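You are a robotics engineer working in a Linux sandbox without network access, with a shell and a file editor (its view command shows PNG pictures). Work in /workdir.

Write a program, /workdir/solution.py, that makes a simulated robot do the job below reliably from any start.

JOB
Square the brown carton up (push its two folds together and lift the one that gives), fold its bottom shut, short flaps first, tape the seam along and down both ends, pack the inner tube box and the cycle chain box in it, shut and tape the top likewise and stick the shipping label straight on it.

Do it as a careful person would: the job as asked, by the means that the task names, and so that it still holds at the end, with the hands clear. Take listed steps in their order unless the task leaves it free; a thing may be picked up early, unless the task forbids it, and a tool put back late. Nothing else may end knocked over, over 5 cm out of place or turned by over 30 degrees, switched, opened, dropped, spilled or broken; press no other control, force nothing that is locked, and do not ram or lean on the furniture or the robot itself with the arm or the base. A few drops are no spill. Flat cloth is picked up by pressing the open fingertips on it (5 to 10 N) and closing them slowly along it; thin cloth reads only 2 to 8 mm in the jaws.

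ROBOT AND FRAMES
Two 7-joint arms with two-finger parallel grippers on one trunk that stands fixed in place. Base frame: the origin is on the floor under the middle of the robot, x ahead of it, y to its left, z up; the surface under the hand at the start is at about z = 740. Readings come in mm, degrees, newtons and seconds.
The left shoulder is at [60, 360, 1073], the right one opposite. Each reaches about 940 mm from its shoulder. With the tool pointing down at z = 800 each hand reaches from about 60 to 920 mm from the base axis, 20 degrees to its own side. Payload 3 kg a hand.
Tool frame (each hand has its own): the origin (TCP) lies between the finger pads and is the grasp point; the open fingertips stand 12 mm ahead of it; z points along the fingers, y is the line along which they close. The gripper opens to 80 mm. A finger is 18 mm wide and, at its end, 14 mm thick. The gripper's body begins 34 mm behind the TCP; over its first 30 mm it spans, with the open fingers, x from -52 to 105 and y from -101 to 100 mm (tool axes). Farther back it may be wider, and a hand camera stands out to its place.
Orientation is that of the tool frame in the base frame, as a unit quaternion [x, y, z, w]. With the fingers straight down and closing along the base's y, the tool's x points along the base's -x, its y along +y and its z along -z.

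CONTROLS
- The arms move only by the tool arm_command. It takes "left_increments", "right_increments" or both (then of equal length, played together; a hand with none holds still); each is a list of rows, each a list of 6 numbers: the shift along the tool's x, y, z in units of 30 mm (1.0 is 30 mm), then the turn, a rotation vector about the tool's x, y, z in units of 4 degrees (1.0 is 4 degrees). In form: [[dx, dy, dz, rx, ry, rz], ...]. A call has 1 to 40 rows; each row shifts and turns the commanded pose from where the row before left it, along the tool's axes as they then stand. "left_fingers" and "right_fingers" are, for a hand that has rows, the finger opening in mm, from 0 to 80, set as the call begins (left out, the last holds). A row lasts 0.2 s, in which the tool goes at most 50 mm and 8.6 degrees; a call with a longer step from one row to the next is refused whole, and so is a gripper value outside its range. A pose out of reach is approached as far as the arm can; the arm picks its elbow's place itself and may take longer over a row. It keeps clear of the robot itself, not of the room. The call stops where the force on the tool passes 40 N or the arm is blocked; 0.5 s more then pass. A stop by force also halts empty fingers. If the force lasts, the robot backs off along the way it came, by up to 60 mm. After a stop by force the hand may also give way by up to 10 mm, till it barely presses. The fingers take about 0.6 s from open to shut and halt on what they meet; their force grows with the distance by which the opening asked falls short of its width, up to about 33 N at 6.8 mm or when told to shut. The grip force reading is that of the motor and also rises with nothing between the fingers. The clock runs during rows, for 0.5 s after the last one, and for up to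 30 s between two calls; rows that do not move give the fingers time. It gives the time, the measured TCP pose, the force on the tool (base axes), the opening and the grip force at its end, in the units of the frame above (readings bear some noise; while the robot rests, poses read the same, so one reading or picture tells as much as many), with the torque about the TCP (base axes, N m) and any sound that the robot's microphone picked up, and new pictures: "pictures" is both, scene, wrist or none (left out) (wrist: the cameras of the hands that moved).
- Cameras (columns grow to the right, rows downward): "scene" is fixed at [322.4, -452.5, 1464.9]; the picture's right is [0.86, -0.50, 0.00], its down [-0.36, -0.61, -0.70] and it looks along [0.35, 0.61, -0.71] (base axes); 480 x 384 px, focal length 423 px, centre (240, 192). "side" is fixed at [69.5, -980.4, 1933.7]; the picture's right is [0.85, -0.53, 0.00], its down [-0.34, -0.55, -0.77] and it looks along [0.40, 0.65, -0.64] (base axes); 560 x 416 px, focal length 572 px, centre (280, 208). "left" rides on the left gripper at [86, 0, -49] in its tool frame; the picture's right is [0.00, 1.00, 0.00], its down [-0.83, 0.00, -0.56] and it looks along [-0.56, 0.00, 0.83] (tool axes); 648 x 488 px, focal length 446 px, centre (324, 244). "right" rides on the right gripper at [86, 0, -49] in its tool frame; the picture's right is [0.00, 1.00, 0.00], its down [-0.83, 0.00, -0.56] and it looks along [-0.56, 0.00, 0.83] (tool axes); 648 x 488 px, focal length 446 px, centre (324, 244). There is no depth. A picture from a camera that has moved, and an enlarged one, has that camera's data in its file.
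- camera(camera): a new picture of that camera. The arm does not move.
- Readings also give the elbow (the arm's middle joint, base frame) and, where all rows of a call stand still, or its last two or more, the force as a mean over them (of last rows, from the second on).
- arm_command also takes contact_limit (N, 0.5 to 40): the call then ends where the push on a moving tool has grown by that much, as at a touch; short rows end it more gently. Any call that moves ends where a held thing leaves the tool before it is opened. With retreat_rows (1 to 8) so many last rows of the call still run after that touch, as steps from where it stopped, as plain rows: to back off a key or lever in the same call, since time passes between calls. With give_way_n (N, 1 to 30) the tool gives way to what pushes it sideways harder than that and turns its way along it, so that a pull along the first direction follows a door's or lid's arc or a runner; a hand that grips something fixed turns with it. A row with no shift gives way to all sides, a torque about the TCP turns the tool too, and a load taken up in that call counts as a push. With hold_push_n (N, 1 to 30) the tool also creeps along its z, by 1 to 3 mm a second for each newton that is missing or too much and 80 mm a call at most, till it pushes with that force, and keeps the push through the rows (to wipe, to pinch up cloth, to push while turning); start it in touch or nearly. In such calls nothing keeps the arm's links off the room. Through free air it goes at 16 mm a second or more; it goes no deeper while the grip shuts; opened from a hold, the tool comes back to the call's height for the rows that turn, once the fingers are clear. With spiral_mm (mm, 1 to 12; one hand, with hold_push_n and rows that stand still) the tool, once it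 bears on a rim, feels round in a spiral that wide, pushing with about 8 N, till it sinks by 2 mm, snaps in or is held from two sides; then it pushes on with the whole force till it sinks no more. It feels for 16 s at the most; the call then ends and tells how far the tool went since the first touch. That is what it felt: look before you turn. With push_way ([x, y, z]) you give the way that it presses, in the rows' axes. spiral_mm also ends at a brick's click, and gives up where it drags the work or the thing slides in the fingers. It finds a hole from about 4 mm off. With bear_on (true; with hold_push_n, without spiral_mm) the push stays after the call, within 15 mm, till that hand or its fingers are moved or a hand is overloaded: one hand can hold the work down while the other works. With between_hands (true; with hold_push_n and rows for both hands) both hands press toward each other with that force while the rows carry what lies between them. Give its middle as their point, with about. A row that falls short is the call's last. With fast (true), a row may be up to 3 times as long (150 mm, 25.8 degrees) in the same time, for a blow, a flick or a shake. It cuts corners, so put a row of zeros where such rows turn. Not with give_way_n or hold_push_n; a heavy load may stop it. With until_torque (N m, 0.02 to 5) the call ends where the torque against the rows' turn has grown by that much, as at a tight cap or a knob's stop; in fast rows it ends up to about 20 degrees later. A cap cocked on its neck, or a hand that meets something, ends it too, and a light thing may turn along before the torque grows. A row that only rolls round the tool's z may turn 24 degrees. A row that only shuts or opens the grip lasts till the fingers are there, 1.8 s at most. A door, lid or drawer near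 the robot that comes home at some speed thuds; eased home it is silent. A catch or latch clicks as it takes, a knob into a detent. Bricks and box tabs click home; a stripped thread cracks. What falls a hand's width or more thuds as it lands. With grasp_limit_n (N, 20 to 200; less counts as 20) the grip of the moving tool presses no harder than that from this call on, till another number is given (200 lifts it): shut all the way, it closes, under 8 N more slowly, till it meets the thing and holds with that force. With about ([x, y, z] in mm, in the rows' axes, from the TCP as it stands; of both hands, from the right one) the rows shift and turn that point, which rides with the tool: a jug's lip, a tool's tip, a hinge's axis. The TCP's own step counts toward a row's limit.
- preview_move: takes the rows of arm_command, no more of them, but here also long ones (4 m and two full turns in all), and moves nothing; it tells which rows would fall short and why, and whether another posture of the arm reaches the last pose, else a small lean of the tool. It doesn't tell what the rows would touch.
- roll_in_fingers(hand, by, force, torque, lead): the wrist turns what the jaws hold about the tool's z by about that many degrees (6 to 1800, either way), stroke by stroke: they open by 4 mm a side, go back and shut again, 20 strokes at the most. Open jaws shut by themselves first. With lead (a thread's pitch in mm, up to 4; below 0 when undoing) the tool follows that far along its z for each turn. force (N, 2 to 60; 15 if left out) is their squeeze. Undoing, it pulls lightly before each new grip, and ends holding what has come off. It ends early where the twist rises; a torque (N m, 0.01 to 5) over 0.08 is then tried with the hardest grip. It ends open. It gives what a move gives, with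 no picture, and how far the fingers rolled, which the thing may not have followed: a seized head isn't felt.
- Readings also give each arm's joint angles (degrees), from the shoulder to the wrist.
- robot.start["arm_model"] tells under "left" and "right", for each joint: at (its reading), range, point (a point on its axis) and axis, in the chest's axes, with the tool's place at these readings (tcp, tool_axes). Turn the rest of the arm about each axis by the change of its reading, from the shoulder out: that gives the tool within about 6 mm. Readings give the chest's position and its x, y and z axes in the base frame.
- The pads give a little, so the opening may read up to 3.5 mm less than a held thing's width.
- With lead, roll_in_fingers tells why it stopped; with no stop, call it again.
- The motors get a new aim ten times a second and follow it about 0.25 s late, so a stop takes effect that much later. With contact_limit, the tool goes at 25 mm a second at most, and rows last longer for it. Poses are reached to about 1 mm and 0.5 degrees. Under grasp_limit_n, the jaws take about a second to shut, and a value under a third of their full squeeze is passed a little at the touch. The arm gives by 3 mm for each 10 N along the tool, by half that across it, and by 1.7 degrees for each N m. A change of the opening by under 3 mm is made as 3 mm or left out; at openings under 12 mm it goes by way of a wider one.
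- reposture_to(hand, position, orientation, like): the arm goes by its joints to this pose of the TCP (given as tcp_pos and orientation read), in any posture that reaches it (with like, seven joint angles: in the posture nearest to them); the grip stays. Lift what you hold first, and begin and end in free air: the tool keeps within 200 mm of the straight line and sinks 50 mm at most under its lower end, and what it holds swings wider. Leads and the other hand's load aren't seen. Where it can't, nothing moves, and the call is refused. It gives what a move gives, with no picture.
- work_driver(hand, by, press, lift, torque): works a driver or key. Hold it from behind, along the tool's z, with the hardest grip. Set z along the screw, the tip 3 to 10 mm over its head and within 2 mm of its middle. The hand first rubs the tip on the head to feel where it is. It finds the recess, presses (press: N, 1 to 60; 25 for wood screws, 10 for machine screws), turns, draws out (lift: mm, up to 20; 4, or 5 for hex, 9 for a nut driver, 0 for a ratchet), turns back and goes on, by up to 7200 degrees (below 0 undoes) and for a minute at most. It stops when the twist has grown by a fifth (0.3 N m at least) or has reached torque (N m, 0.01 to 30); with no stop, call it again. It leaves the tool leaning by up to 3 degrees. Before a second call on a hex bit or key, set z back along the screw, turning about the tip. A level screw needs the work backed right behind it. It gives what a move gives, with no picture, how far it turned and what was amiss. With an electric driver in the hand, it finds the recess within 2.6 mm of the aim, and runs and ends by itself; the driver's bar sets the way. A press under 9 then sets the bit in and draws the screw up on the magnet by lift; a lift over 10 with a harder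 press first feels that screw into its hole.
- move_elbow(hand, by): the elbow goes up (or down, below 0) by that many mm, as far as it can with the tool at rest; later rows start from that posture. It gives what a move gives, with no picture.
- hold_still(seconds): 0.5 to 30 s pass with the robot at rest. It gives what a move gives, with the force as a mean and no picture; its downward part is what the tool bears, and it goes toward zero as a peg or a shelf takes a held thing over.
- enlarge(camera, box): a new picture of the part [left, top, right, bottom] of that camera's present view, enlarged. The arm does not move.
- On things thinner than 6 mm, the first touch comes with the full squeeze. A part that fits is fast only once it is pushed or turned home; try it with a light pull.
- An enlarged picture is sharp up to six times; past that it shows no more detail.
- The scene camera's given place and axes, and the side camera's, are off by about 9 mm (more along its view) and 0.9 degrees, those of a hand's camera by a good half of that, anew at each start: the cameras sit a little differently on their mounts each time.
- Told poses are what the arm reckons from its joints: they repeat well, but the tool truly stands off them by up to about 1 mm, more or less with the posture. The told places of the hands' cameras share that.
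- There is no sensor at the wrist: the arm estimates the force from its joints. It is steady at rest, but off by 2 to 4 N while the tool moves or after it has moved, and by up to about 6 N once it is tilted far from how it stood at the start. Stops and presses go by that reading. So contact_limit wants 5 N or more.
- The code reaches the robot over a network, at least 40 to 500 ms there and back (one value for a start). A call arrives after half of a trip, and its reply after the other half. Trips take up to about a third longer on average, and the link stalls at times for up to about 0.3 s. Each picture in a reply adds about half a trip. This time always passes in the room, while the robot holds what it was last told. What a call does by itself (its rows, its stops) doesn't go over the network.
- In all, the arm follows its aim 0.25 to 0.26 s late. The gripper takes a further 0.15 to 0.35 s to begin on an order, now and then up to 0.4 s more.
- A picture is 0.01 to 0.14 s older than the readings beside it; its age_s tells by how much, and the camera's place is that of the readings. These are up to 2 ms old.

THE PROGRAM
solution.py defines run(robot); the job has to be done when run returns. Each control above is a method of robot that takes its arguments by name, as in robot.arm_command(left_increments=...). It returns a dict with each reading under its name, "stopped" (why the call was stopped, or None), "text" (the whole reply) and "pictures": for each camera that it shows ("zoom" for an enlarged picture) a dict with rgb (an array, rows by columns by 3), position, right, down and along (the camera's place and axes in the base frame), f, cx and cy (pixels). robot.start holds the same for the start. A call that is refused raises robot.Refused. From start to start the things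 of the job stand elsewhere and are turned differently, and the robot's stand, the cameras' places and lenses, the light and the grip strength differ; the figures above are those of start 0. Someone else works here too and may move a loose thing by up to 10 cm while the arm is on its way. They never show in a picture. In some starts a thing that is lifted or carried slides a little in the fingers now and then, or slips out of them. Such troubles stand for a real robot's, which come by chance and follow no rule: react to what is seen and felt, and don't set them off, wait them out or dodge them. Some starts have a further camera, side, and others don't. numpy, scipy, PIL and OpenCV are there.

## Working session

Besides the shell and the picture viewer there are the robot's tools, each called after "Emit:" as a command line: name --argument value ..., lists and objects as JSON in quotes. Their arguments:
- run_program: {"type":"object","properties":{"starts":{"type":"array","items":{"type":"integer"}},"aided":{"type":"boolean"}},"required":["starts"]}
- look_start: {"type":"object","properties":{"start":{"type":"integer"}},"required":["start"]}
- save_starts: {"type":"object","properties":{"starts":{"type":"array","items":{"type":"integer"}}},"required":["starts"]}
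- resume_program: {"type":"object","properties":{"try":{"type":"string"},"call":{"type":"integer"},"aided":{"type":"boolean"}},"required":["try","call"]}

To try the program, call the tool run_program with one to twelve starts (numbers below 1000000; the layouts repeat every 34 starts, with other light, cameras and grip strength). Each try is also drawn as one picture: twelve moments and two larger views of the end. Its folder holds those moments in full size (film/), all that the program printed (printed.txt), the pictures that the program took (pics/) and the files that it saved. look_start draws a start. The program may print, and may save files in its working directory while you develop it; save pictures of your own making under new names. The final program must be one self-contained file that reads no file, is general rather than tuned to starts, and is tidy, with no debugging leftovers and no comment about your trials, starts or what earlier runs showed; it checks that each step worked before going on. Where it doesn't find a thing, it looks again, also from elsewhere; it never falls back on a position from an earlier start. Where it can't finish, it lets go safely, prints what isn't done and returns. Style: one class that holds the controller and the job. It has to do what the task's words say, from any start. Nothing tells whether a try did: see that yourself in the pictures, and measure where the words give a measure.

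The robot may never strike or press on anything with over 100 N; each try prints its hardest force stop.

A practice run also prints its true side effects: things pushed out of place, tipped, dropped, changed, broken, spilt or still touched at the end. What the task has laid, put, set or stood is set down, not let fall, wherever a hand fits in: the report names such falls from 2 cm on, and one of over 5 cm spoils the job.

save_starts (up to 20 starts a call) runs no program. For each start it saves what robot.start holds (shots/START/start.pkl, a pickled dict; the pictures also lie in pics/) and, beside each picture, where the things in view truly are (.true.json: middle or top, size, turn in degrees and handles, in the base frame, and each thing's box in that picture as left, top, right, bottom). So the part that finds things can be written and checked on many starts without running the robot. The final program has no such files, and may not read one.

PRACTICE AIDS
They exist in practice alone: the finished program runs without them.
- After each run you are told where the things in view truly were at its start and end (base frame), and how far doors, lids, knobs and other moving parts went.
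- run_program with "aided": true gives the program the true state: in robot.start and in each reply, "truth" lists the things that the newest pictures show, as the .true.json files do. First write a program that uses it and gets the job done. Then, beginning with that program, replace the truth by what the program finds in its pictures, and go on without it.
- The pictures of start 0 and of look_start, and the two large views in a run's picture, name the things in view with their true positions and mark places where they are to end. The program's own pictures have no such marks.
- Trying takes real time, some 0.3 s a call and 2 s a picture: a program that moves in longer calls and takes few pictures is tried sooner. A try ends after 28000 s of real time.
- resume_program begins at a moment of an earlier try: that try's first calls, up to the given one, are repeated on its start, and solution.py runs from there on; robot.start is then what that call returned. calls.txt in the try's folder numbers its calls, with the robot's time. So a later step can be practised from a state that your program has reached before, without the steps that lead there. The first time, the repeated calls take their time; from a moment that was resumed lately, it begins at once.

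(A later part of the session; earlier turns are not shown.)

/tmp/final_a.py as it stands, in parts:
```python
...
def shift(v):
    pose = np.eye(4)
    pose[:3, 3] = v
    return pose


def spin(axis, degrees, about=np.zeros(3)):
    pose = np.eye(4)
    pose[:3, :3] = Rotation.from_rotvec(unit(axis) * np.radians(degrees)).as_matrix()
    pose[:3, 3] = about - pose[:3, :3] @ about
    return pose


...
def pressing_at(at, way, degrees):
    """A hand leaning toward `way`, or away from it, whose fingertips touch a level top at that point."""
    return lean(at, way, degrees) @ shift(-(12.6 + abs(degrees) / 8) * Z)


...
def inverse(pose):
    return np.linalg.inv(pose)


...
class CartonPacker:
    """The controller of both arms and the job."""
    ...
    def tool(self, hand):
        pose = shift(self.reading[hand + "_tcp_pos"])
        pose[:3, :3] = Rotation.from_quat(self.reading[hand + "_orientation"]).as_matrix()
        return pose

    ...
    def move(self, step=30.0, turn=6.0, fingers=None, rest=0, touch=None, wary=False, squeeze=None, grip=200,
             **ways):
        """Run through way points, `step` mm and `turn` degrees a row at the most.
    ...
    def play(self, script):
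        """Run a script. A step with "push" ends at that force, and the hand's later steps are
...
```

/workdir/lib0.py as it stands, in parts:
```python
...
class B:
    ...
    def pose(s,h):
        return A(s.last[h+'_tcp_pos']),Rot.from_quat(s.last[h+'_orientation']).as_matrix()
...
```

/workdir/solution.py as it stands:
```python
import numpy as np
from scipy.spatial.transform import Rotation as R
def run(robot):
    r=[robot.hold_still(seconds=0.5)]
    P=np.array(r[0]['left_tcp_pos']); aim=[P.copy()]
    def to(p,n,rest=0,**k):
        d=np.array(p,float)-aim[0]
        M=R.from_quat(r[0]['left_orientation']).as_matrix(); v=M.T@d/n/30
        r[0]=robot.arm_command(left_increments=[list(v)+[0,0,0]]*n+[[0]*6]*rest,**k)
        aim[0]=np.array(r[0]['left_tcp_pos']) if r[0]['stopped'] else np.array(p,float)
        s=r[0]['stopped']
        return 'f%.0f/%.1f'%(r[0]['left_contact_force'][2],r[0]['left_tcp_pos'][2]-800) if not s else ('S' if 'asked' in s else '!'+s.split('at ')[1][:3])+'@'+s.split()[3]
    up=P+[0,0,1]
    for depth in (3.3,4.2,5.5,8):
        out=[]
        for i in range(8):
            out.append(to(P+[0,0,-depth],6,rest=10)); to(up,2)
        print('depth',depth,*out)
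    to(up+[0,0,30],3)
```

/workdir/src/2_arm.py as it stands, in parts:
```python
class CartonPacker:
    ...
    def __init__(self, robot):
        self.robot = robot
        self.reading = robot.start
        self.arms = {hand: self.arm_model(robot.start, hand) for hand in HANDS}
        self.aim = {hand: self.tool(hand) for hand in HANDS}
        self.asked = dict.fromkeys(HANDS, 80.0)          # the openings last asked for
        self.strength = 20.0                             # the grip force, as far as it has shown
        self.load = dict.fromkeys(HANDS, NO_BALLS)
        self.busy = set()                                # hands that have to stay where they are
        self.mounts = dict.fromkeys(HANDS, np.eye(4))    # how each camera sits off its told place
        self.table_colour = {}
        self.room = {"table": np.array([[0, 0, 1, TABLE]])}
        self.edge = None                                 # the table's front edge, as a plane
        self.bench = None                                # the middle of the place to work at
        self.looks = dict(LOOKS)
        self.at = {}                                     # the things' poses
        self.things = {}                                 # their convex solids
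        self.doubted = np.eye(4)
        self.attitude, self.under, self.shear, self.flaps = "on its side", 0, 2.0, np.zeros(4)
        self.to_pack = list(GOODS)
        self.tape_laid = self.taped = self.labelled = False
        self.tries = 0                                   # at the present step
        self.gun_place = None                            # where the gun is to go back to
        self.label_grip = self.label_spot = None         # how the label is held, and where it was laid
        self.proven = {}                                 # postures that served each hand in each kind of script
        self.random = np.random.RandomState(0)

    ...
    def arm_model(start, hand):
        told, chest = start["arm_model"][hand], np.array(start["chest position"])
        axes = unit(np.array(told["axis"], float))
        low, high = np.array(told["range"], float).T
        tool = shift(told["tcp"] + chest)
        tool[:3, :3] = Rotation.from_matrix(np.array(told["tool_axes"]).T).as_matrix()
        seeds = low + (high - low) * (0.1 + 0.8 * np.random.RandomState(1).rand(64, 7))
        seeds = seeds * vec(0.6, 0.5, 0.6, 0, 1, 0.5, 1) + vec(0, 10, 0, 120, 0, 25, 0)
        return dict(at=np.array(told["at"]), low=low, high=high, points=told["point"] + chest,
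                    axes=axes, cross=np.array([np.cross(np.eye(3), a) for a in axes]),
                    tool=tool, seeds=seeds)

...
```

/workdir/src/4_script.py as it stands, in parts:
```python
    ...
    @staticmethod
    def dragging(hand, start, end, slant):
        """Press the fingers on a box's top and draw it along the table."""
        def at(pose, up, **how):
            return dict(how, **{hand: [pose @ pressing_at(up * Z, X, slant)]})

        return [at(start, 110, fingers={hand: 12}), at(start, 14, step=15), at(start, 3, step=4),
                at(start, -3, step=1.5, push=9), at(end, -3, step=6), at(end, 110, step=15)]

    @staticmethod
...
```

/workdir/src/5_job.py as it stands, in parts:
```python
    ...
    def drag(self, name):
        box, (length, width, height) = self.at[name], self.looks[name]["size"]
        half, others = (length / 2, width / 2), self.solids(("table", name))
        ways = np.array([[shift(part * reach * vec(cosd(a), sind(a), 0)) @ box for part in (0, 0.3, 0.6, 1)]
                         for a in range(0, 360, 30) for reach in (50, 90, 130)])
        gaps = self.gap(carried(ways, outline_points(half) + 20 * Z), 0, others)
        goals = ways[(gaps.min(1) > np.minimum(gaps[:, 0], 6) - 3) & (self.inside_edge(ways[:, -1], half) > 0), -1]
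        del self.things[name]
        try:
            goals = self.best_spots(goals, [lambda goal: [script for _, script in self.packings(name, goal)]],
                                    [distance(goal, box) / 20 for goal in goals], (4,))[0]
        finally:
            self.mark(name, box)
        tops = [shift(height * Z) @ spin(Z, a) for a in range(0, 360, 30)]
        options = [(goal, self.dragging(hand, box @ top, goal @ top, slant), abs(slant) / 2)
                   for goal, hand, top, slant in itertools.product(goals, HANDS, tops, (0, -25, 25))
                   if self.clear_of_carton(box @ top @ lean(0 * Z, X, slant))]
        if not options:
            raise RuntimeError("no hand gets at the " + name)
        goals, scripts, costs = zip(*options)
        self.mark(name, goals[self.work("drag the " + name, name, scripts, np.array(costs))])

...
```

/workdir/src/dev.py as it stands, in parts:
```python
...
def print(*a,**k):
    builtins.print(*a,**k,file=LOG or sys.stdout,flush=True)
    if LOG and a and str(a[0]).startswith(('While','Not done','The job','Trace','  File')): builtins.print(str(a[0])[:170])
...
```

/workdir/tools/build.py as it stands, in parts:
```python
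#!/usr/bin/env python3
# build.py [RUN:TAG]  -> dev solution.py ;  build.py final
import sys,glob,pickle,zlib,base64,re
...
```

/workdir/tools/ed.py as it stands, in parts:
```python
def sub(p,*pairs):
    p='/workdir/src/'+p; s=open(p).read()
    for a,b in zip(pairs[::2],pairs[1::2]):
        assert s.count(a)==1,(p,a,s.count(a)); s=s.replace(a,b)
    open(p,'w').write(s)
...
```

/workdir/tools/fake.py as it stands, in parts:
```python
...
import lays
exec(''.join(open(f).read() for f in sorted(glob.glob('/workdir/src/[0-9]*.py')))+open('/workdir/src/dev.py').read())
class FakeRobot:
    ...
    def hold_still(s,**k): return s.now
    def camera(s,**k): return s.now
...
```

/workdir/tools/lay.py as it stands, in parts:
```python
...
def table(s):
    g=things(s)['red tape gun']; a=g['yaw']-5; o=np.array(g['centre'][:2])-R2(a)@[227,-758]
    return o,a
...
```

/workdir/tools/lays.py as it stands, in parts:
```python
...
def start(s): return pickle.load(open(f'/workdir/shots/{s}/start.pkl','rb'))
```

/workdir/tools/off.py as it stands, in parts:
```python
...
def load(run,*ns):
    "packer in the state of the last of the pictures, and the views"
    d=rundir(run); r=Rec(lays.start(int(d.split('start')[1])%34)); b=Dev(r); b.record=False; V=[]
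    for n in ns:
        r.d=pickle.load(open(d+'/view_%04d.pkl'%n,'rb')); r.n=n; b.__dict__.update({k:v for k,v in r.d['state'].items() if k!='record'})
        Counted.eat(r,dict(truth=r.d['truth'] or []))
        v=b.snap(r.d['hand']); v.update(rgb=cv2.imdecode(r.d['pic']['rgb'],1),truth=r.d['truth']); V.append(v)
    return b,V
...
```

Emit:
resume_program --try "105_start1037" --call 353

```text
start 1037: the program ran to its end; ended at 1004 s after 66 calls; force stops 7, the hardest at 70 N; side effects: none; picture: runs/108_start1037/film.png
truly, at the start (base frame, mm): brown carton middle [591.0, 168.0, 742.0], turned -86.0 degrees; inner tube box middle [437.0, 460.0, 764.0], turned 1.0 degrees; brown carton inside top [551.0, 165.0, 818.0], turned -86.0 degrees; cycle chain box middle [408.0, 349.0, 756.0], turned -47.0 degrees; shipping label middle [564.0, 443.0, 815.0], turned -84.0 degrees; brown carton back bottom flap middle [518.0, 12.0, 751.0], turned to 0.0 degrees (shut 90.0, open 0.0); brown carton back wall middle [601.0, 18.0, 751.0], turned to 178.0 degrees (shut 90.0, open 0.0); brown carton front bottom flap middle [507.0, 162.0, 742.0], turned to 0.0 degrees (shut 90.0, open 0.0); brown carton back top flap middle [685.0, 24.0, 751.0], turned to 0.0 degrees (shut 90.0, open 0.0); brown carton left bottom flap middle [508.0, 197.0, 748.0], turned to 0.0 degrees (shut 90.0, open 0.0); label feeder middle [590.0, 446.0, 777.0], turned -84.0 degrees; brown carton left wall middle [588.0, 203.0, 748.0], turned to 2.0 degrees (shut 90.0, open 0.0); red tape gun middle [552.0, -233.0, 769.0], turned 5.0 degrees; brown carton front top flap middle [674.0, 174.0, 742.0], turned to 0.0 degrees (shut 90.0, open 0.0); brown carton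 left top flap middle [668.0, 208.0, 748.0], turned to 0.0 degrees (shut 90.0, open 0.0); carton leaflet middle [904.0, 144.0, 873.0], turned -96.0 degrees
truly, at the end (base frame, mm): brown carton middle [567.0, 54.0, 787.0], turned -90.0 degrees; inner tube box middle [436.0, 460.0, 764.0], turned 1.0 degrees; brown carton inside top [490.0, 53.0, 748.0], turned -90.0 degrees; cycle chain box middle [491.0, 19.0, 763.0], turned -179.0 degrees; shipping label middle [564.0, 443.0, 815.0], turned -84.0 degrees; label feeder middle [590.0, 446.0, 777.0], turned -84.0 degrees; brown carton left top flap middle [489.0, 168.0, 867.0], turned to 0.0 degrees (shut 90.0, open 0.0); brown carton left wall middle [489.0, 168.0, 787.0], turned to 92.3 degrees (shut 90.0, open 0.0); brown carton left bottom flap middle [488.0, 130.0, 746.0], turned to 89.9 degrees (shut 90.0, open 0.0); brown carton back top flap middle [413.0, 59.0, 871.0], turned to -0.2 degrees (shut 90.0, open 0.0); brown carton back wall middle [413.0, 59.0, 787.0], turned to 87.7 degrees (shut 90.0, open 0.0); brown carton back bottom flap middle [451.0, 59.0, 742.0], turned to 90.2 degrees (shut 90.0, open 0.0); brown carton front bottom flap middle [529.0, 53.0, 742.0], turned to 90.1 degrees (shut 90.0, open 0.0); brown carton front top flap middle [566.0, 54.0, 871.0], turned to 0.9 degrees (shut 90.0, open 0.0)
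truly, parts that move: brown carton back bottom flap turns from 90 (shut) to 0 (open) degrees: 0 at the start, 0 to 90.2 on the way, 90.2 at the end; brown carton back wall turns from 90 (shut) to 0 (open) degrees: 178 at the start, 87.7 to 178 on the way, 87.7 at the end; brown carton front bottom flap turns from 90 (shut) to 0 (open) degrees: 0 at the start, 0 to 90.1 on the way, 90.1 at the end; brown carton back top flap turns from 90 (shut) to 0 (open) degrees: 0 at the start, -0.2 to 0 on the way, -0.2 at the end; brown carton left bottom flap turns from 90 (shut) to 0 (open) degrees: 0 at the start, 0 to 89.9 on the way, 89.9 at the end; brown carton left wall turns from 90 (shut) to 0 (open) degrees: 2 at the start, 2 to 92.3 on the way, 92.3 at the end; brown carton front top flap turns from 90 (shut) to 0 (open) degrees: 0 at the start, 0 to 0.9 on the way, 0.9 at the end; brown carton left top flap turns from 90 (shut) to 0 (open) degrees: 0 at the start, 0 to 0 on the way, 0 at the end
depth 3.3 f-0/1.3 f1/1.0 f1/1.3 f2/0.6 f1/0.5 f2/1.2 f2/0.3 f1/1.1
depth 4.2 f4/-0.1 f4/-0.2 f3/0.0 f5/0.0 f5/0.0 f8/0.2 f7/0.0 f8/-0.3
depth 5.5 f9/-0.3 f11/-0.2 f10/-0.5 f10/-0.5 f13/-0.3 !40 @7 f7/-0.2 f8/-0.2
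depth 8 !41 @7 !70 @7 !40 @7 !55 @7 f17/-0.7 !64 @7 f17/-0.5 !40 @6
```

```bash
cd /workdir; python3 - <<'E'
import glob,pickle,zlib,base64
src=''.join(open(f).read() for f in sorted(glob.glob('/workdir/src/[0-9]*.py')))
st=pickle.load(open('/workdir/shots/9/start.pkl','rb'))
enc=repr(base64.b64encode(zlib.compress(pickle.dumps({k:st[k] for k in('arm_model','chest position')}))))
open('solution.py','w').write(src+'''
import pickle,zlib,base64
class Rb:
    def __init__(s,r):
        s.r=r; s.Refused=r.Refused; s.start=dict(pickle.loads(zlib.decompress(base64.b64decode(%s))),**r.hold_still(seconds=.5))
    def __getattr__(s,k): return getattr(s.r,k)
class T(CartonPacker):
    def push(s,hand,force,way,before):
        f=lambda:s.reading['left_contact_force'][2]-before['left_contact_force'][2]
        f0=f(); o=CartonPacker.push(s,hand,force,way,before); print('[%%.1f>%%.1f %%+.1f]'%%(f0,f(),o[2,3]),end=' '); return o
def run(robot):
    b=T(Rb(robot)); H=b.tool('left'); top=H@inverse(pressing_at(3*Z,X,0))
    def box():
        a=robot.camera(camera='left'); t=[t for t in a['truth'] if 'tube' in t['name']][0]; return np.array(t['centre']),t['yaw']
    b.move(left=[shift(110*Z)@H],step=15); c0,_=box(); c=c0
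    for k,(goal,err,slant) in enumerate([((0,-90),0,0),((-10,0),1,0),((0,-90),-1,0),((-10,0),0,0),((0,-90),-2,0),((-10,0),2,0),((0,-90),0,25),((-10,-10),0,25),((0,-90),0,0),((-10,0),0,0)]):
        s=shift(np.r_[(c-c0)[:2],err])@top; e=shift(np.r_[goal,err])@top
        def at(pose,up,**how): return dict(how,left=[pose@pressing_at(up*Z,X,slant*np.sign(top[1,0])*-1)])
        try: b.play([at(s,110,fingers=dict(left=12)),at(s,14,step=15),at(s,3,step=4),at(s,0,step=1,push=5),at(e,0,step=6),at(e,110,step=15)])
        except RuntimeError as x: print(str(x)[:110])
        c,y=box(); print(goal,err,slant,'->',(c-c0)[:2],y)
'''%enc)
E
```

```text
(no output)
```

Emit:
resume_program --try "105_start1037" --call 353 --aided true

```text
start 1037: the program ran to its end; ended at 990 s after 82 calls; force stops 4, the hardest at 53 N; side effects: none; picture: runs/109_start1037/film.png
truly, at the start (base frame, mm): brown carton middle [591.0, 168.0, 742.0], turned -86.0 degrees; inner tube box middle [437.0, 460.0, 764.0], turned 1.0 degrees; brown carton inside top [551.0, 165.0, 818.0], turned -86.0 degrees; cycle chain box middle [408.0, 349.0, 756.0], turned -47.0 degrees; shipping label middle [564.0, 443.0, 815.0], turned -84.0 degrees; brown carton back bottom flap middle [518.0, 12.0, 751.0], turned to 0.0 degrees (shut 90.0, open 0.0); brown carton back wall middle [601.0, 18.0, 751.0], turned to 178.0 degrees (shut 90.0, open 0.0); brown carton front bottom flap middle [507.0, 162.0, 742.0], turned to 0.0 degrees (shut 90.0, open 0.0); brown carton back top flap middle [685.0, 24.0, 751.0], turned to 0.0 degrees (shut 90.0, open 0.0); brown carton left bottom flap middle [508.0, 197.0, 748.0], turned to 0.0 degrees (shut 90.0, open 0.0); label feeder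 middle [590.0, 446.0, 777.0], turned -84.0 degrees; brown carton left wall middle [588.0, 203.0, 748.0], turned to 2.0 degrees (shut 90.0, open 0.0); red tape gun middle [552.0, -233.0, 769.0], turned 5.0 degrees; brown carton front top flap middle [674.0, 174.0, 742.0], turned to 0.0 degrees (shut 90.0, open 0.0); brown carton left top flap middle [668.0, 208.0, 748.0], turned to 0.0 degrees (shut 90.0, open 0.0); carton leaflet middle [904.0, 144.0, 873.0], turned -96.0 degrees
truly, at the end (base frame, mm): brown carton middle [567.0, 54.0, 787.0], turned -90.0 degrees; inner tube box middle [437.0, 373.0, 764.0], turned 2.0 degrees; brown carton inside top [490.0, 53.0, 748.0], turned -90.0 degrees; cycle chain box middle [491.0, 19.0, 763.0], turned -179.0 degrees; shipping label middle [564.0, 443.0, 815.0], turned -84.0 degrees; brown carton left top flap middle [489.0, 168.0, 867.0], turned to 0.0 degrees (shut 90.0, open 0.0); label feeder middle [590.0, 446.0, 777.0], turned -84.0 degrees; brown carton left wall middle [489.0, 168.0, 787.0], turned to 92.3 degrees (shut 90.0, open 0.0); brown carton back top flap middle [413.0, 59.0, 871.0], turned to -0.2 degrees (shut 90.0, open 0.0); brown carton left bottom flap middle [488.0, 130.0, 746.0], turned to 89.9 degrees (shut 90.0, open 0.0); brown carton front top flap middle [566.0, 54.0, 871.0], turned to 0.9 degrees (shut 90.0, open 0.0); brown carton back wall middle [413.0, 59.0, 787.0], turned to 87.7 degrees (shut 90.0, open 0.0); brown carton back bottom flap middle [451.0, 59.0, 742.0], turned to 90.2 degrees (shut 90.0, open 0.0); brown carton front bottom flap middle [529.0, 53.0, 742.0], turned to 90.1 degrees (shut 90.0, open 0.0); brown carton right top flap middle [491.0, -56.0, 867.0], turned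 to 0.0 degrees (shut 90.0, open 0.0)
truly, parts that move: brown carton back bottom flap turns from 90 (shut) to 0 (open) degrees: 0 at the start, 0 to 90.2 on the way, 90.2 at the end; brown carton back wall turns from 90 (shut) to 0 (open) degrees: 178 at the start, 87.7 to 178 on the way, 87.7 at the end; brown carton front bottom flap turns from 90 (shut) to 0 (open) degrees: 0 at the start, 0 to 90.1 on the way, 90.1 at the end; brown carton back top flap turns from 90 (shut) to 0 (open) degrees: 0 at the start, -0.2 to 0 on the way, -0.2 at the end; brown carton left bottom flap turns from 90 (shut) to 0 (open) degrees: 0 at the start, 0 to 89.9 on the way, 89.9 at the end; brown carton left wall turns from 90 (shut) to 0 (open) degrees: 2 at the start, 2 to 92.3 on the way, 92.3 at the end; brown carton front top flap turns from 90 (shut) to 0 (open) degrees: 0 at the start, 0 to 0.9 on the way, 0.9 at the end; brown carton left top flap turns from 90 (shut) to 0 (open) degrees: 0 at the start, 0 to 0 on the way, 0 at the end
[-0.2>3.8 -2.4] (0, -90) 0 0 -> [  1. -88.] 1.0
a move fell short: stopped in row 1 (left hand): the force on the tool passed its limit at 40 N (the readings 
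(-10, 0) 1 0 -> [  1. -88.] 1.0
[5.0>5.0 -0.0] (0, -90) -1 0 -> [  1. -88.] 1.0
[6.6>6.6 -0.0] a move fell short: stopped in row 15 (left hand): the force on the tool passed its limit at 44 N (the readings
(-10, 0) 0 0 -> [-8. -7.] 1.0
[6.1>6.1 -0.0] (0, -90) -2 0 -> [  0. -86.] 1.0
[-0.3>5.9 -3.4] a move fell short: stopped in row 2 (left hand): the force on the tool passed its limit at 53 N (the readings 
(-10, 0) 2 0 -> [  0. -86.] 1.0
While backing off, a move fell short: stopped in row 8 (left hand): the arm was blocked (hand on something outside); the commanded pose is now the measured one
a move fell short: stopped in row 7 (left hand): the arm was blocked (forearm on something outside); the comma
(0, -90) 0 25 -> [  0. -86.] 1.0
While backing off, a move fell short: stopped in row 8 (left hand): the arm was blocked (hand on something outside); the commanded pose is now the measured one
While backing off, a move fell short: stopped in row 2 (left hand): the arm was blocked; the commanded pose is now the measured one
a move fell short: stopped in row 7 (left hand): the arm was blocked (forearm on something outside); the comma
(-10, -10) 0 25 -> [  0. -86.] 1.0
[0.1>5.9 -2.2] (0, -90) 0 0 -> [  0. -89.] 1.0
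[0.4>5.2 -2.1] a move fell short: stopped in row 2 (left hand): the force on the tool passed its limit at 40 N (the readings 
(-10, 0) 0 0 -> [  0. -87.] 2.0
```

```bash
cd /workdir; python3 - <<'E'
import glob,pickle,zlib,base64
src=''.join(open(f).read() for f in sorted(glob.glob('/workdir/src/[0-9]*.py')))
st=pickle.load(open('/workdir/shots/9/start.pkl','rb'))
enc=repr(base64.b64encode(zlib.compress(pickle.dumps({k:st[k] for k in('arm_model','chest position')}))))
open('/tmp/base.py','w').write(src+'''
import pickle,zlib,base64
class Rb:
    def __init__(s,r):
        s.r=r; s.Refused=r.Refused; s.start=dict(pickle.loads(zlib.decompress(base64.b64decode(%s))),**r.hold_still(seconds=.5))
    def __getattr__(s,k): return getattr(s.r,k)
'''%enc)
E
cat /tmp/base.py - > solution.py <<'E'
def run(robot):
    b=CartonPacker(Rb(robot)); H=b.tool('left')
    def pose(yaw,a,c,z):
        T=spin(Z,yaw)@spin(X,a)@spin(Y,c)@H; T[:3,3]=H[:3,3]+z*Z; return T
    b.move(left=[pose(0,0,0,8)])
    for yaw,a,c,o in ((0,0,0,12),(-15,0,0,12),(0,6,0,12),(0,0,6,12),(0,6,6,12),(-15,8,8,0),(0,15,0,12),(0,15,10,0)):
        b.move(left=[pose(yaw,a,c,8)],fingers=dict(left=o),rest=3)
        try: b.move(left=[pose(yaw,a,c,-8)],step=1.5,touch=6)
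        except RuntimeError as x: print('T',str(x)[-120:-90],end='')
        z=b.tool('left')[2,3]-H[2,3]; out=[]
        for i in range(7):
            b.move(left=[pose(yaw,a,c,z+4)])
            try: b.move(left=[pose(yaw,a,c,z-4)],step=1.5,rest=4); out.append('f%.0f'%b.reading['left_contact_force'][2])
            except RuntimeError as x: out.append('!'+str(x).split(' at ')[-1][:3])
        b.move(left=[pose(yaw,a,c,8)])
        print(yaw,a,c,o,'z %.1f'%z,*out)
E
```

```text
(no output)
```

Emit:
resume_program --try "105_start1037" --call 353

```text
start 1037: the program crashed; ended at 931 s after 47 calls; force stops 11, the hardest at 61 N; side effects: none; picture: runs/110_start1037/film.png
truly, at the start (base frame, mm): brown carton middle [591.0, 168.0, 742.0], turned -86.0 degrees; inner tube box middle [437.0, 460.0, 764.0], turned 1.0 degrees; brown carton inside top [551.0, 165.0, 818.0], turned -86.0 degrees; cycle chain box middle [408.0, 349.0, 756.0], turned -47.0 degrees; shipping label middle [564.0, 443.0, 815.0], turned -84.0 degrees; brown carton back bottom flap middle [518.0, 12.0, 751.0], turned to 0.0 degrees (shut 90.0, open 0.0); brown carton back wall middle [601.0, 18.0, 751.0], turned to 178.0 degrees (shut 90.0, open 0.0); brown carton front bottom flap middle [507.0, 162.0, 742.0], turned to 0.0 degrees (shut 90.0, open 0.0); brown carton back top flap middle [685.0, 24.0, 751.0], turned to 0.0 degrees (shut 90.0, open 0.0); brown carton left bottom flap middle [508.0, 197.0, 748.0], turned to 0.0 degrees (shut 90.0, open 0.0); label feeder middle [590.0, 446.0, 777.0], turned -84.0 degrees; brown carton left wall middle [588.0, 203.0, 748.0], turned to 2.0 degrees (shut 90.0, open 0.0); red tape gun middle [552.0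, -233.0, 769.0], turned 5.0 degrees; brown carton front top flap middle [674.0, 174.0, 742.0], turned to 0.0 degrees (shut 90.0, open 0.0); brown carton left top flap middle [668.0, 208.0, 748.0], turned to 0.0 degrees (shut 90.0, open 0.0); carton leaflet middle [904.0, 144.0, 873.0], turned -96.0 degrees
truly, at the end (base frame, mm): brown carton middle [567.0, 54.0, 787.0], turned -90.0 degrees; inner tube box middle [436.0, 460.0, 764.0], turned 1.0 degrees; brown carton inside top [490.0, 53.0, 748.0], turned -90.0 degrees; cycle chain box middle [491.0, 19.0, 763.0], turned -179.0 degrees; shipping label middle [564.0, 443.0, 815.0], turned -84.0 degrees; label feeder middle [590.0, 446.0, 777.0], turned -84.0 degrees; brown carton left wall middle [489.0, 168.0, 787.0], turned to 92.3 degrees (shut 90.0, open 0.0); brown carton left top flap middle [489.0, 168.0, 867.0], turned to 0.0 degrees (shut 90.0, open 0.0); brown carton left bottom flap middle [488.0, 130.0, 746.0], turned to 89.9 degrees (shut 90.0, open 0.0); brown carton back wall middle [413.0, 59.0, 787.0], turned to 87.7 degrees (shut 90.0, open 0.0); brown carton back bottom flap middle [451.0, 59.0, 742.0], turned to 90.2 degrees (shut 90.0, open 0.0); brown carton back top flap middle [413.0, 59.0, 871.0], turned to -0.2 degrees (shut 90.0, open 0.0); brown carton front bottom flap middle [529.0, 53.0, 742.0], turned to 90.1 degrees (shut 90.0, open 0.0); brown carton front top flap middle [566.0, 54.0, 871.0], turned to 0.9 degrees (shut 90.0, open 0.0)
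truly, parts that move: brown carton back bottom flap turns from 90 (shut) to 0 (open) degrees: 0 at the start, 0 to 90.2 on the way, 90.2 at the end; brown carton back wall turns from 90 (shut) to 0 (open) degrees: 178 at the start, 87.7 to 178 on the way, 87.7 at the end; brown carton front bottom flap turns from 90 (shut) to 0 (open) degrees: 0 at the start, 0 to 90.1 on the way, 90.1 at the end; brown carton back top flap turns from 90 (shut) to 0 (open) degrees: 0 at the start, -0.2 to 0 on the way, -0.2 at the end; brown carton left bottom flap turns from 90 (shut) to 0 (open) degrees: 0 at the start, 0 to 89.9 on the way, 89.9 at the end; brown carton left wall turns from 90 (shut) to 0 (open) degrees: 2 at the start, 2 to 92.3 on the way, 92.3 at the end; brown carton front top flap turns from 90 (shut) to 0 (open) degrees: 0 at the start, 0 to 0.9 on the way, 0.9 at the end; brown carton left top flap turns from 90 (shut) to 0 (open) degrees: 0 at the start, 0 to 0 on the way, 0 at the end
0 0 0 12 z -3.0 !40  !40  f12 f13 f11 f11 f11
-15 0 0 12 z -3.0 !40  f12 !40  !40  f10 f11 f11
T  on the tool passed its limit Traceback (most recent call last):
  File "<frozen runpy>", line 203, in _run_module_as_main
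  File "<frozen runpy>", line 88, in _run_code
  File "solution.py", line 1973, in run
    b.move(left=[pose(yaw,a,c,z+4)])
    ~~~~~~^^^^^^^^^^^^^^^^^^^^^^^^^^
  File "solution.py", line 395, in move
    raise RuntimeError("a move fell short: %s" % (stopped or "out of reach"))
RuntimeError: a move fell short: stopped in row 1 (left hand): the force on the tool passed its limit at 49 N (the readings are from after the stop); the commanded pose is now the measured one
```

View /workdir/runs/110_start1037/film.png

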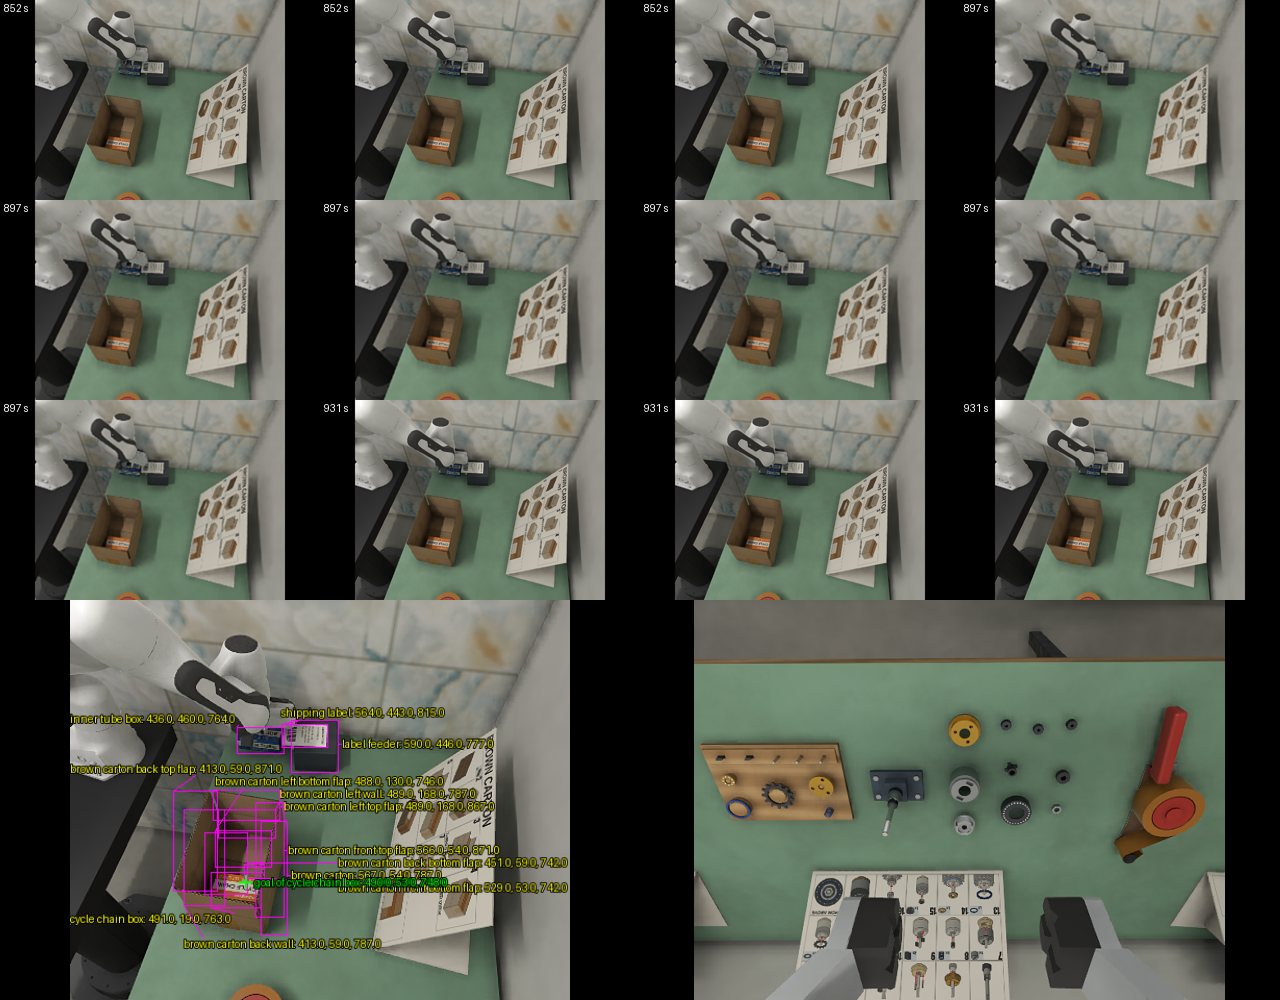

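```bash
cd /workdir; cp /tmp/final_a.py solution.py; sed -n 1,135p src/1_head.py
```

```text
"""Make up a carton, pack two boxes in it, tape it shut and label it, with two arms.

Lengths are in mm, angles in degrees, forces in N. A pose is a 4 x 4 matrix. A script is a list
of steps, and a step holds way points for one hand or both and how to run through them. The
same script is first rated on a model of the arms and the room and then played on the robot.
"""
import collections
import contextlib
import functools
import itertools

import cv2
import numpy as np
from numpy.lib.stride_tricks import sliding_window_view
from scipy.sparse.csgraph import dijkstra
from scipy.spatial.transform import Rotation

X, Y, Z = np.eye(3)
HANDS = ("left", "right")
OTHER = {"left": "right", "right": "left"}
TABLE = 740.0

FLAT = 370.3                     # the flat carton from fold to fold
UPTURNED, UPRIGHT = 163.0, 89.0  # the short flaps' creases over the table, either way up
SQUEEZE = 12.0                   # the force with which both hands carry the carton
NO_BALLS = np.zeros((0, 4))
HOLDS = [(25, 10), (25, 0), (70, 25)]
FOLDS = [(hand, side * X) for hand in HANDS for side in (1, -1)]

# Balls (x, y, z, radius) that fill a hand, in its tool frame: wrist, body, motor, camera.
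HAND_BALLS = np.array(
    [[0, 0, -245, 50], [0, 0, -190, 50], [0, 0, -140, 46]]
    + [[0, y, z, 21] for y in (-81, -42, 0, 42, 81) for z in (-55, -88)]
    + [[-33, 0, -64, 21], [52, 0, -90, 20], [92, 0, -64, 20]], float)
ARM_RADII = np.array([90, 90, 75, 65, 62, 64, 64, 60, 58, 42, 42, 54, 54, 55], float)
FINGER = 46.0                    # how far the fingers stand out of the hand's balls
WRIST = slice(7, 14)             # the balls of the forearm and the wrist


def vec(*numbers):
    return np.array(numbers, float)


def norm(v):
    return np.linalg.norm(v, axis=-1)


def unit(v):
    return v / np.maximum(norm(v), 1e-9)[..., None]


def sind(a):
    return np.sin(np.radians(a))


def cosd(a):
    return np.cos(np.radians(a))


def wrap(a, period=360.0):
    return (a + period / 2) % period - period / 2


def shift(v):
    pose = np.eye(4)
    pose[:3, 3] = v
    return pose


def spin(axis, degrees, about=np.zeros(3)):
    pose = np.eye(4)
    pose[:3, :3] = Rotation.from_rotvec(unit(axis) * np.radians(degrees)).as_matrix()
    pose[:3, 3] = about - pose[:3, :3] @ about
    return pose


def frame(at, z, x):
    z = unit(z)
    x = unit(x - z * (z @ x))
    pose = shift(at)
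    pose[:3, :3] = np.column_stack([x, np.cross(z, x), z])
    return pose


def place(x, y, yaw, z=TABLE):
    return shift(vec(x, y, z)) @ spin(Z, yaw)


def heading(pose):
    return np.degrees(np.arctan2(pose[1, 0], pose[0, 0]))


def lean(at, way, degrees):
    """A hand leaning from straight down toward `way`, with its camera on the upper side."""
    way = unit(way)
    return frame(at, way * sind(degrees) - Z * cosd(degrees), way * cosd(degrees) + Z * sind(degrees))


def by_tip(pose):
    """The hand moved so that the lower edge of its fingertips is where its grasp point was."""
    return pose @ shift(vec(7, 0, -11))


def pressing_at(at, way, degrees):
    """A hand leaning toward `way`, or away from it, whose fingertips touch a level top at that point."""
    return lean(at, way, degrees) @ shift(-(12.6 + abs(degrees) / 8) * Z)


def finger_balls(width):
    return np.array([[0, side * (width / 2 + out), z, radius]
                     for side in (1, -1) for out, z, radius in ((7, 3, 10), (12, -20, 14))])


def corners(low, high):
    return np.array(list(itertools.product(*zip(low, high))), float)


def outline_points(half):
    """Points along a rectangle about the origin in the plane z = 0."""
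    ring = corners(-vec(*half), half)[[0, 1, 3, 2, 0]]
    points = np.concatenate([np.linspace(a, b, 14, endpoint=False) for a, b in zip(ring, ring[1:])])
    return np.column_stack([points, np.zeros(len(points))])


def distance(one, two):
    """How far two poses are apart, a degree counting as 3 mm."""
    turn = np.arccos(np.clip((np.sum(one[:3, :3] * two[:3, :3]) - 1) / 2, -1, 1))
    return norm(one[:3, 3] - two[:3, 3]) + 3 * np.degrees(turn)


def between(start, end, part):
    """The pose that part of the way from one pose to another."""
    pose = shift(start[:3, 3] + part * (end[:3, 3] - start[:3, 3]))
    turn = Rotation.from_matrix(end[:3, :3] @ start[:3, :3].T).as_rotvec()
    pose[:3, :3] = Rotation.from_rotvec(part * turn).as_matrix() @ start[:3, :3]
```

```bash
cd /workdir; cat /tmp/base.py - > solution.py <<'E'
def run(robot):
    b=CartonPacker(Rb(robot)); H=b.tool('left'); H[:3,3]+=0
    def pose(yaw,a,c,z,y=-90):
        T=spin(Z,yaw)@spin(X,a)@spin(Y,c)@H; T[:3,3]=H[:3,3]+z*Z+y*Y; return T
    def go(T,**k):
        try: b.move(left=[T],**k); return 'f%.0f'%b.reading['left_contact_force'][2]
        except RuntimeError as x: return '!'+str(x).split(' at ')[-1][:3]
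    def sure(T,**k):
        for _ in range(4):
            r=go(T,**k)
            if r[0]!='!': return
            print('(%s)'%r,end='')
    sure(pose(0,0,0,-5,0),step=1.5); sure(pose(0,0,0,-5),step=6); sure(pose(0,0,0,10))
    for yaw,a,c,o in ((0,0,0,12),(0,6,0,12),(0,-6,0,12),(0,0,6,12),(0,0,0,0),(0,0,0,50),(0,0,15,0),(0,15,0,12),(0,15,10,0),(0,30,0,12)):
        sure(pose(yaw,a,c,10),fingers=dict(left=o),rest=3)
        t=go(pose(yaw,a,c,-8),step=1.5,touch=6)
        z=b.tool('left')[2,3]-H[2,3]; out=[]
        for i in range(6):
            sure(pose(yaw,a,c,z+4))
            out.append(go(pose(yaw,a,c,z-4),step=1.5,rest=4))
        sure(pose(yaw,a,c,10))
        print(yaw,a,c,o,t,'z %.1f'%z,*out)
E
```

```text
(no output)
```

Emit:
resume_program --try "105_start1037" --call 353

```text
start 1037: the program ran to its end; ended at 1132 s after 160 calls; force stops 17, the hardest at 122 N; side effects: spares carton back top is still touched; picture: runs/111_start1037/film.png
truly, at the start (base frame, mm): brown carton middle [591.0, 168.0, 742.0], turned -86.0 degrees; inner tube box middle [437.0, 460.0, 764.0], turned 1.0 degrees; brown carton inside top [551.0, 165.0, 818.0], turned -86.0 degrees; cycle chain box middle [408.0, 349.0, 756.0], turned -47.0 degrees; shipping label middle [564.0, 443.0, 815.0], turned -84.0 degrees; brown carton back bottom flap middle [518.0, 12.0, 751.0], turned to 0.0 degrees (shut 90.0, open 0.0); brown carton back wall middle [601.0, 18.0, 751.0], turned to 178.0 degrees (shut 90.0, open 0.0); brown carton front bottom flap middle [507.0, 162.0, 742.0], turned to 0.0 degrees (shut 90.0, open 0.0); brown carton back top flap middle [685.0, 24.0, 751.0], turned to 0.0 degrees (shut 90.0, open 0.0); brown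 carton left bottom flap middle [508.0, 197.0, 748.0], turned to 0.0 degrees (shut 90.0, open 0.0); label feeder middle [590.0, 446.0, 777.0], turned -84.0 degrees; brown carton left wall middle [588.0, 203.0, 748.0], turned to 2.0 degrees (shut 90.0, open 0.0); red tape gun middle [552.0, -233.0, 769.0], turned 5.0 degrees; brown carton front top flap middle [674.0, 174.0, 742.0], turned to 0.0 degrees (shut 90.0, open 0.0); brown carton left top flap middle [668.0, 208.0, 748.0], turned to 0.0 degrees (shut 90.0, open 0.0); carton leaflet middle [904.0, 144.0, 873.0], turned -96.0 degrees
truly, at the end (base frame, mm): brown carton middle [568.0, 52.0, 787.0], turned -90.0 degrees; inner tube box middle [437.0, 379.0, 764.0], turned -2.0 degrees; brown carton inside top [492.0, 52.0, 748.0], turned -90.0 degrees; cycle chain box middle [492.0, 18.0, 763.0], turned -180.0 degrees; shipping label middle [564.0, 443.0, 815.0], turned -84.0 degrees; label feeder middle [590.0, 446.0, 777.0], turned -84.0 degrees; brown carton left wall middle [492.0, 167.0, 787.0], turned to 92.3 degrees (shut 90.0, open 0.0); brown carton left top flap middle [492.0, 167.0, 867.0], turned to 0.0 degrees (shut 90.0, open 0.0); brown carton left bottom flap middle [490.0, 129.0, 745.0], turned to 89.8 degrees (shut 90.0, open 0.0); brown carton back wall middle [415.0, 58.0, 787.0], turned to 87.7 degrees (shut 90.0, open 0.0); brown carton back top flap middle [418.0, 58.0, 871.0], turned to 5.0 degrees (shut 90.0, open 0.0); brown carton back bottom flap middle [453.0, 58.0, 742.0], turned to 90.1 degrees (shut 90.0, open 0.0); brown carton front bottom flap middle [530.0, 52.0, 742.0], turned to 90.1 degrees (shut 90.0, open 0.0); brown carton front top flap middle [568.0, 52.0, 871.0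], turned to 0.9 degrees (shut 90.0, open 0.0); brown carton right bottom flap middle [493.0, -19.0, 745.0], turned to 89.7 degrees (shut 90.0, open 0.0); brown carton right wall middle [491.0, -57.0, 787.0], turned to 92.3 degrees (shut 90.0, open 0.0)
truly, parts that move: brown carton back bottom flap turns from 90 (shut) to 0 (open) degrees: 0 at the start, 0 to 90.2 on the way, 90.1 at the end; brown carton back wall turns from 90 (shut) to 0 (open) degrees: 178 at the start, 87.7 to 178 on the way, 87.7 at the end; brown carton front bottom flap turns from 90 (shut) to 0 (open) degrees: 0 at the start, 0 to 90.1 on the way, 90.1 at the end; brown carton back top flap turns from 90 (shut) to 0 (open) degrees: 0 at the start, -4.7 to 5.4 on the way, 5 at the end; brown carton left bottom flap turns from 90 (shut) to 0 (open) degrees: 0 at the start, 0 to 89.9 on the way, 89.8 at the end; brown carton left wall turns from 90 (shut) to 0 (open) degrees: 2 at the start, 2 to 92.3 on the way, 92.3 at the end; brown carton front top flap turns from 90 (shut) to 0 (open) degrees: 0 at the start, 0 to 0.9 on the way, 0.9 at the end; brown carton left top flap turns from 90 (shut) to 0 (open) degrees: 0 at the start, 0 to 0 on the way, 0 at the end
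0 0 0 12 !40  z -3.1 f12 f11 f12 f8 f10 f9
0 6 0 12 f2 z -2.3 !59  !122 !52  !40  !40  !47 
0 -6 0 12 f4 z -2.6 !78  f12 f10 f10 f12 f11
0 0 6 12 f4 z -1.4 f15 f10 f11 f13 f11 f11
0 0 0 0 f2 z -3.4 f11 f11 f10 f10 f11 f12
0 0 0 50 f1 z -3.3 !77  f16 f13 !40  f16 !40 
0 0 15 0 f1 z -0.5 f13 f14 f14 f14 f17 f16
0 15 0 12 f3 z -1.4 !68  !46  !40  !40  !72  !40 
0 15 10 0 f3 z 0.5 f14 f13 f13 f13 f12 f13
(!a m)(!a m)(!a m)(!a m)(!a m)(!a m)(!a m)0 30 0 12 !a m z 14.2 f0 f-0 f0 f-0 f2 f-0
```

```bash
cd /workdir
python3 - <<'E'
import sys; sys.path.insert(0,'tools')
from ed import sub
E
cat tools/ed.py; grep -n "pressing_at" src/*.py
```

```text
def sub(p,*pairs):
    p='/workdir/src/'+p; s=open(p).read()
    for a,b in zip(pairs[::2],pairs[1::2]):
        assert s.count(a)==1,(p,a,s.count(a)); s=s.replace(a,b)
    open(p,'w').write(s)
def cut(p,a,b,new=''):
    p='/workdir/src/'+p; s=open(p).read(); i=s.index(a); j=s.index(b,i) if b else len(s); open(p,'w').write(s[:i]+new+s[j:])
src/1_head.py:104:def pressing_at(at, way, degrees):
src/4_script.py:263:            return dict(how, **{hand: [pose @ pressing_at(up * Z, X, slant)]})
src/4_script.py:295:            return pressing_at(vec(0, along, 75 + up), way, slant)
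```

```bash
cd /workdir; python3 - <<'E'
import sys; sys.path.insert(0,'tools')
from ed import sub
sub('4_script.py','''    def dragging(hand, start, end, slant):
        """Press the fingers on a box's top and draw it along the table."""
        def at(pose, up, **how):
            return dict(how, **{hand: [pose @ pressing_at(up * Z, X, slant)]})

        return [at(start, 110, fingers={hand: 12}), at(start, 14, step=15), at(start, 3, step=4),
                at(start, -3, step=1.5, push=9), at(end, -3, step=6), at(end, 110, step=15)]
''','''    def dragging(hand, start, end, slant, side):
        """Press on a box's top with the fingertip on that side alone, and draw it along the table."""
        def at(pose, up, **how):
            return dict(how, **{hand: [pose @ pressing_at(up * Z, X, slant) @ tipped]})

        tipped = shift(-18 * side * Y) @ spin(X, 9 * side, vec(0, 18 * side, 12.6))
        return [at(start, 110, fingers={hand: 12}), at(start, 14, step=15), at(start, 3, step=4),
                at(start, -1.5, step=1.5, push=7), at(end, -1.5, step=6), at(end, 110, step=15)]
''')
sub('5_job.py','''        options = [(goal, self.dragging(hand, box @ top, goal @ top, slant), abs(slant) / 2)
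                   for goal, hand, top, slant in itertools.product(goals, HANDS, tops, (0, -25, 25))
''','''        options = [(goal, self.dragging(hand, box @ top, goal @ top, slant, side), abs(slant) / 2)
                   for goal, hand, top, slant, side in itertools.product(goals, HANDS, tops, (0, -25, 25), (1, -1))
''')
E
cat > tools/base.py <<'E'
import glob,pickle,zlib,base64
src=''.join(open(f).read() for f in sorted(glob.glob('/workdir/src/[0-9]*.py')))
st=pickle.load(open('/workdir/shots/9/start.pkl','rb'))
enc=repr(base64.b64encode(zlib.compress(pickle.dumps({k:st[k] for k in('arm_model','chest position')}))))
open('/tmp/base.py','w').write(src+'''
import pickle,zlib,base64
class Rb:
    def __init__(s,r):
        s.r=r; s.Refused=r.Refused; s.start=dict(pickle.loads(zlib.decompress(base64.b64decode(%s))),**r.hold_still(seconds=.5))
    def __getattr__(s,k): return getattr(s.r,k)
'''%enc)
E
python3 tools/base.py
cat /tmp/base.py - > solution.py <<'E'
class T(CartonPacker):
    def push(s,hand,force,way,before):
        f=lambda:s.reading['left_contact_force'][2]-before['left_contact_force'][2]
        f0=f(); o=CartonPacker.push(s,hand,force,way,before); print('[%.1f>%.1f %+.1f]'%(f0,f(),o[2,3]),end=' '); return o
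def run(robot):
    b=T(Rb(robot)); H=b.tool('left'); top=H@inverse(pressing_at(3*Z,X,0))
    def box():
        a=robot.camera(camera='left'); t=[t for t in a['truth'] if 'tube' in t['name']][0]; return np.array(t['centre']),t['yaw']
    b.move(left=[shift(110*Z)@H],step=15); c0,_=box(); c=c0
    A,B,C,D=(0,-90),(-10,-20),(-30,-70),(10,-70)
    for goal,side,slant in [(A,1,0),(B,1,0),(A,-1,0),(B,-1,0),(C,1,0),(D,1,0),(C,-1,0),(D,-1,0),(B,1,0),(A,1,-15),(B,1,-15),(A,-1,-15),(B,-1,-15),(A,-1,-25),(B,1,-25),(A,1,0),(B,-1,0),(A,-1,0)]:
        s=shift(np.r_[(c-c0)[:2],0])@top; e=shift(np.r_[goal,0])@top
        if slant and (s@pressing_at(0*Z,X,slant))[1,2]<0: slant=-slant
        try: b.play(b.dragging('left',s,e,slant,side))
        except RuntimeError as x: print(str(x)[:110])
        c,y=box(); print(goal,side,slant,'->',(c-c0),y)
E
```

```text
(no output)
```

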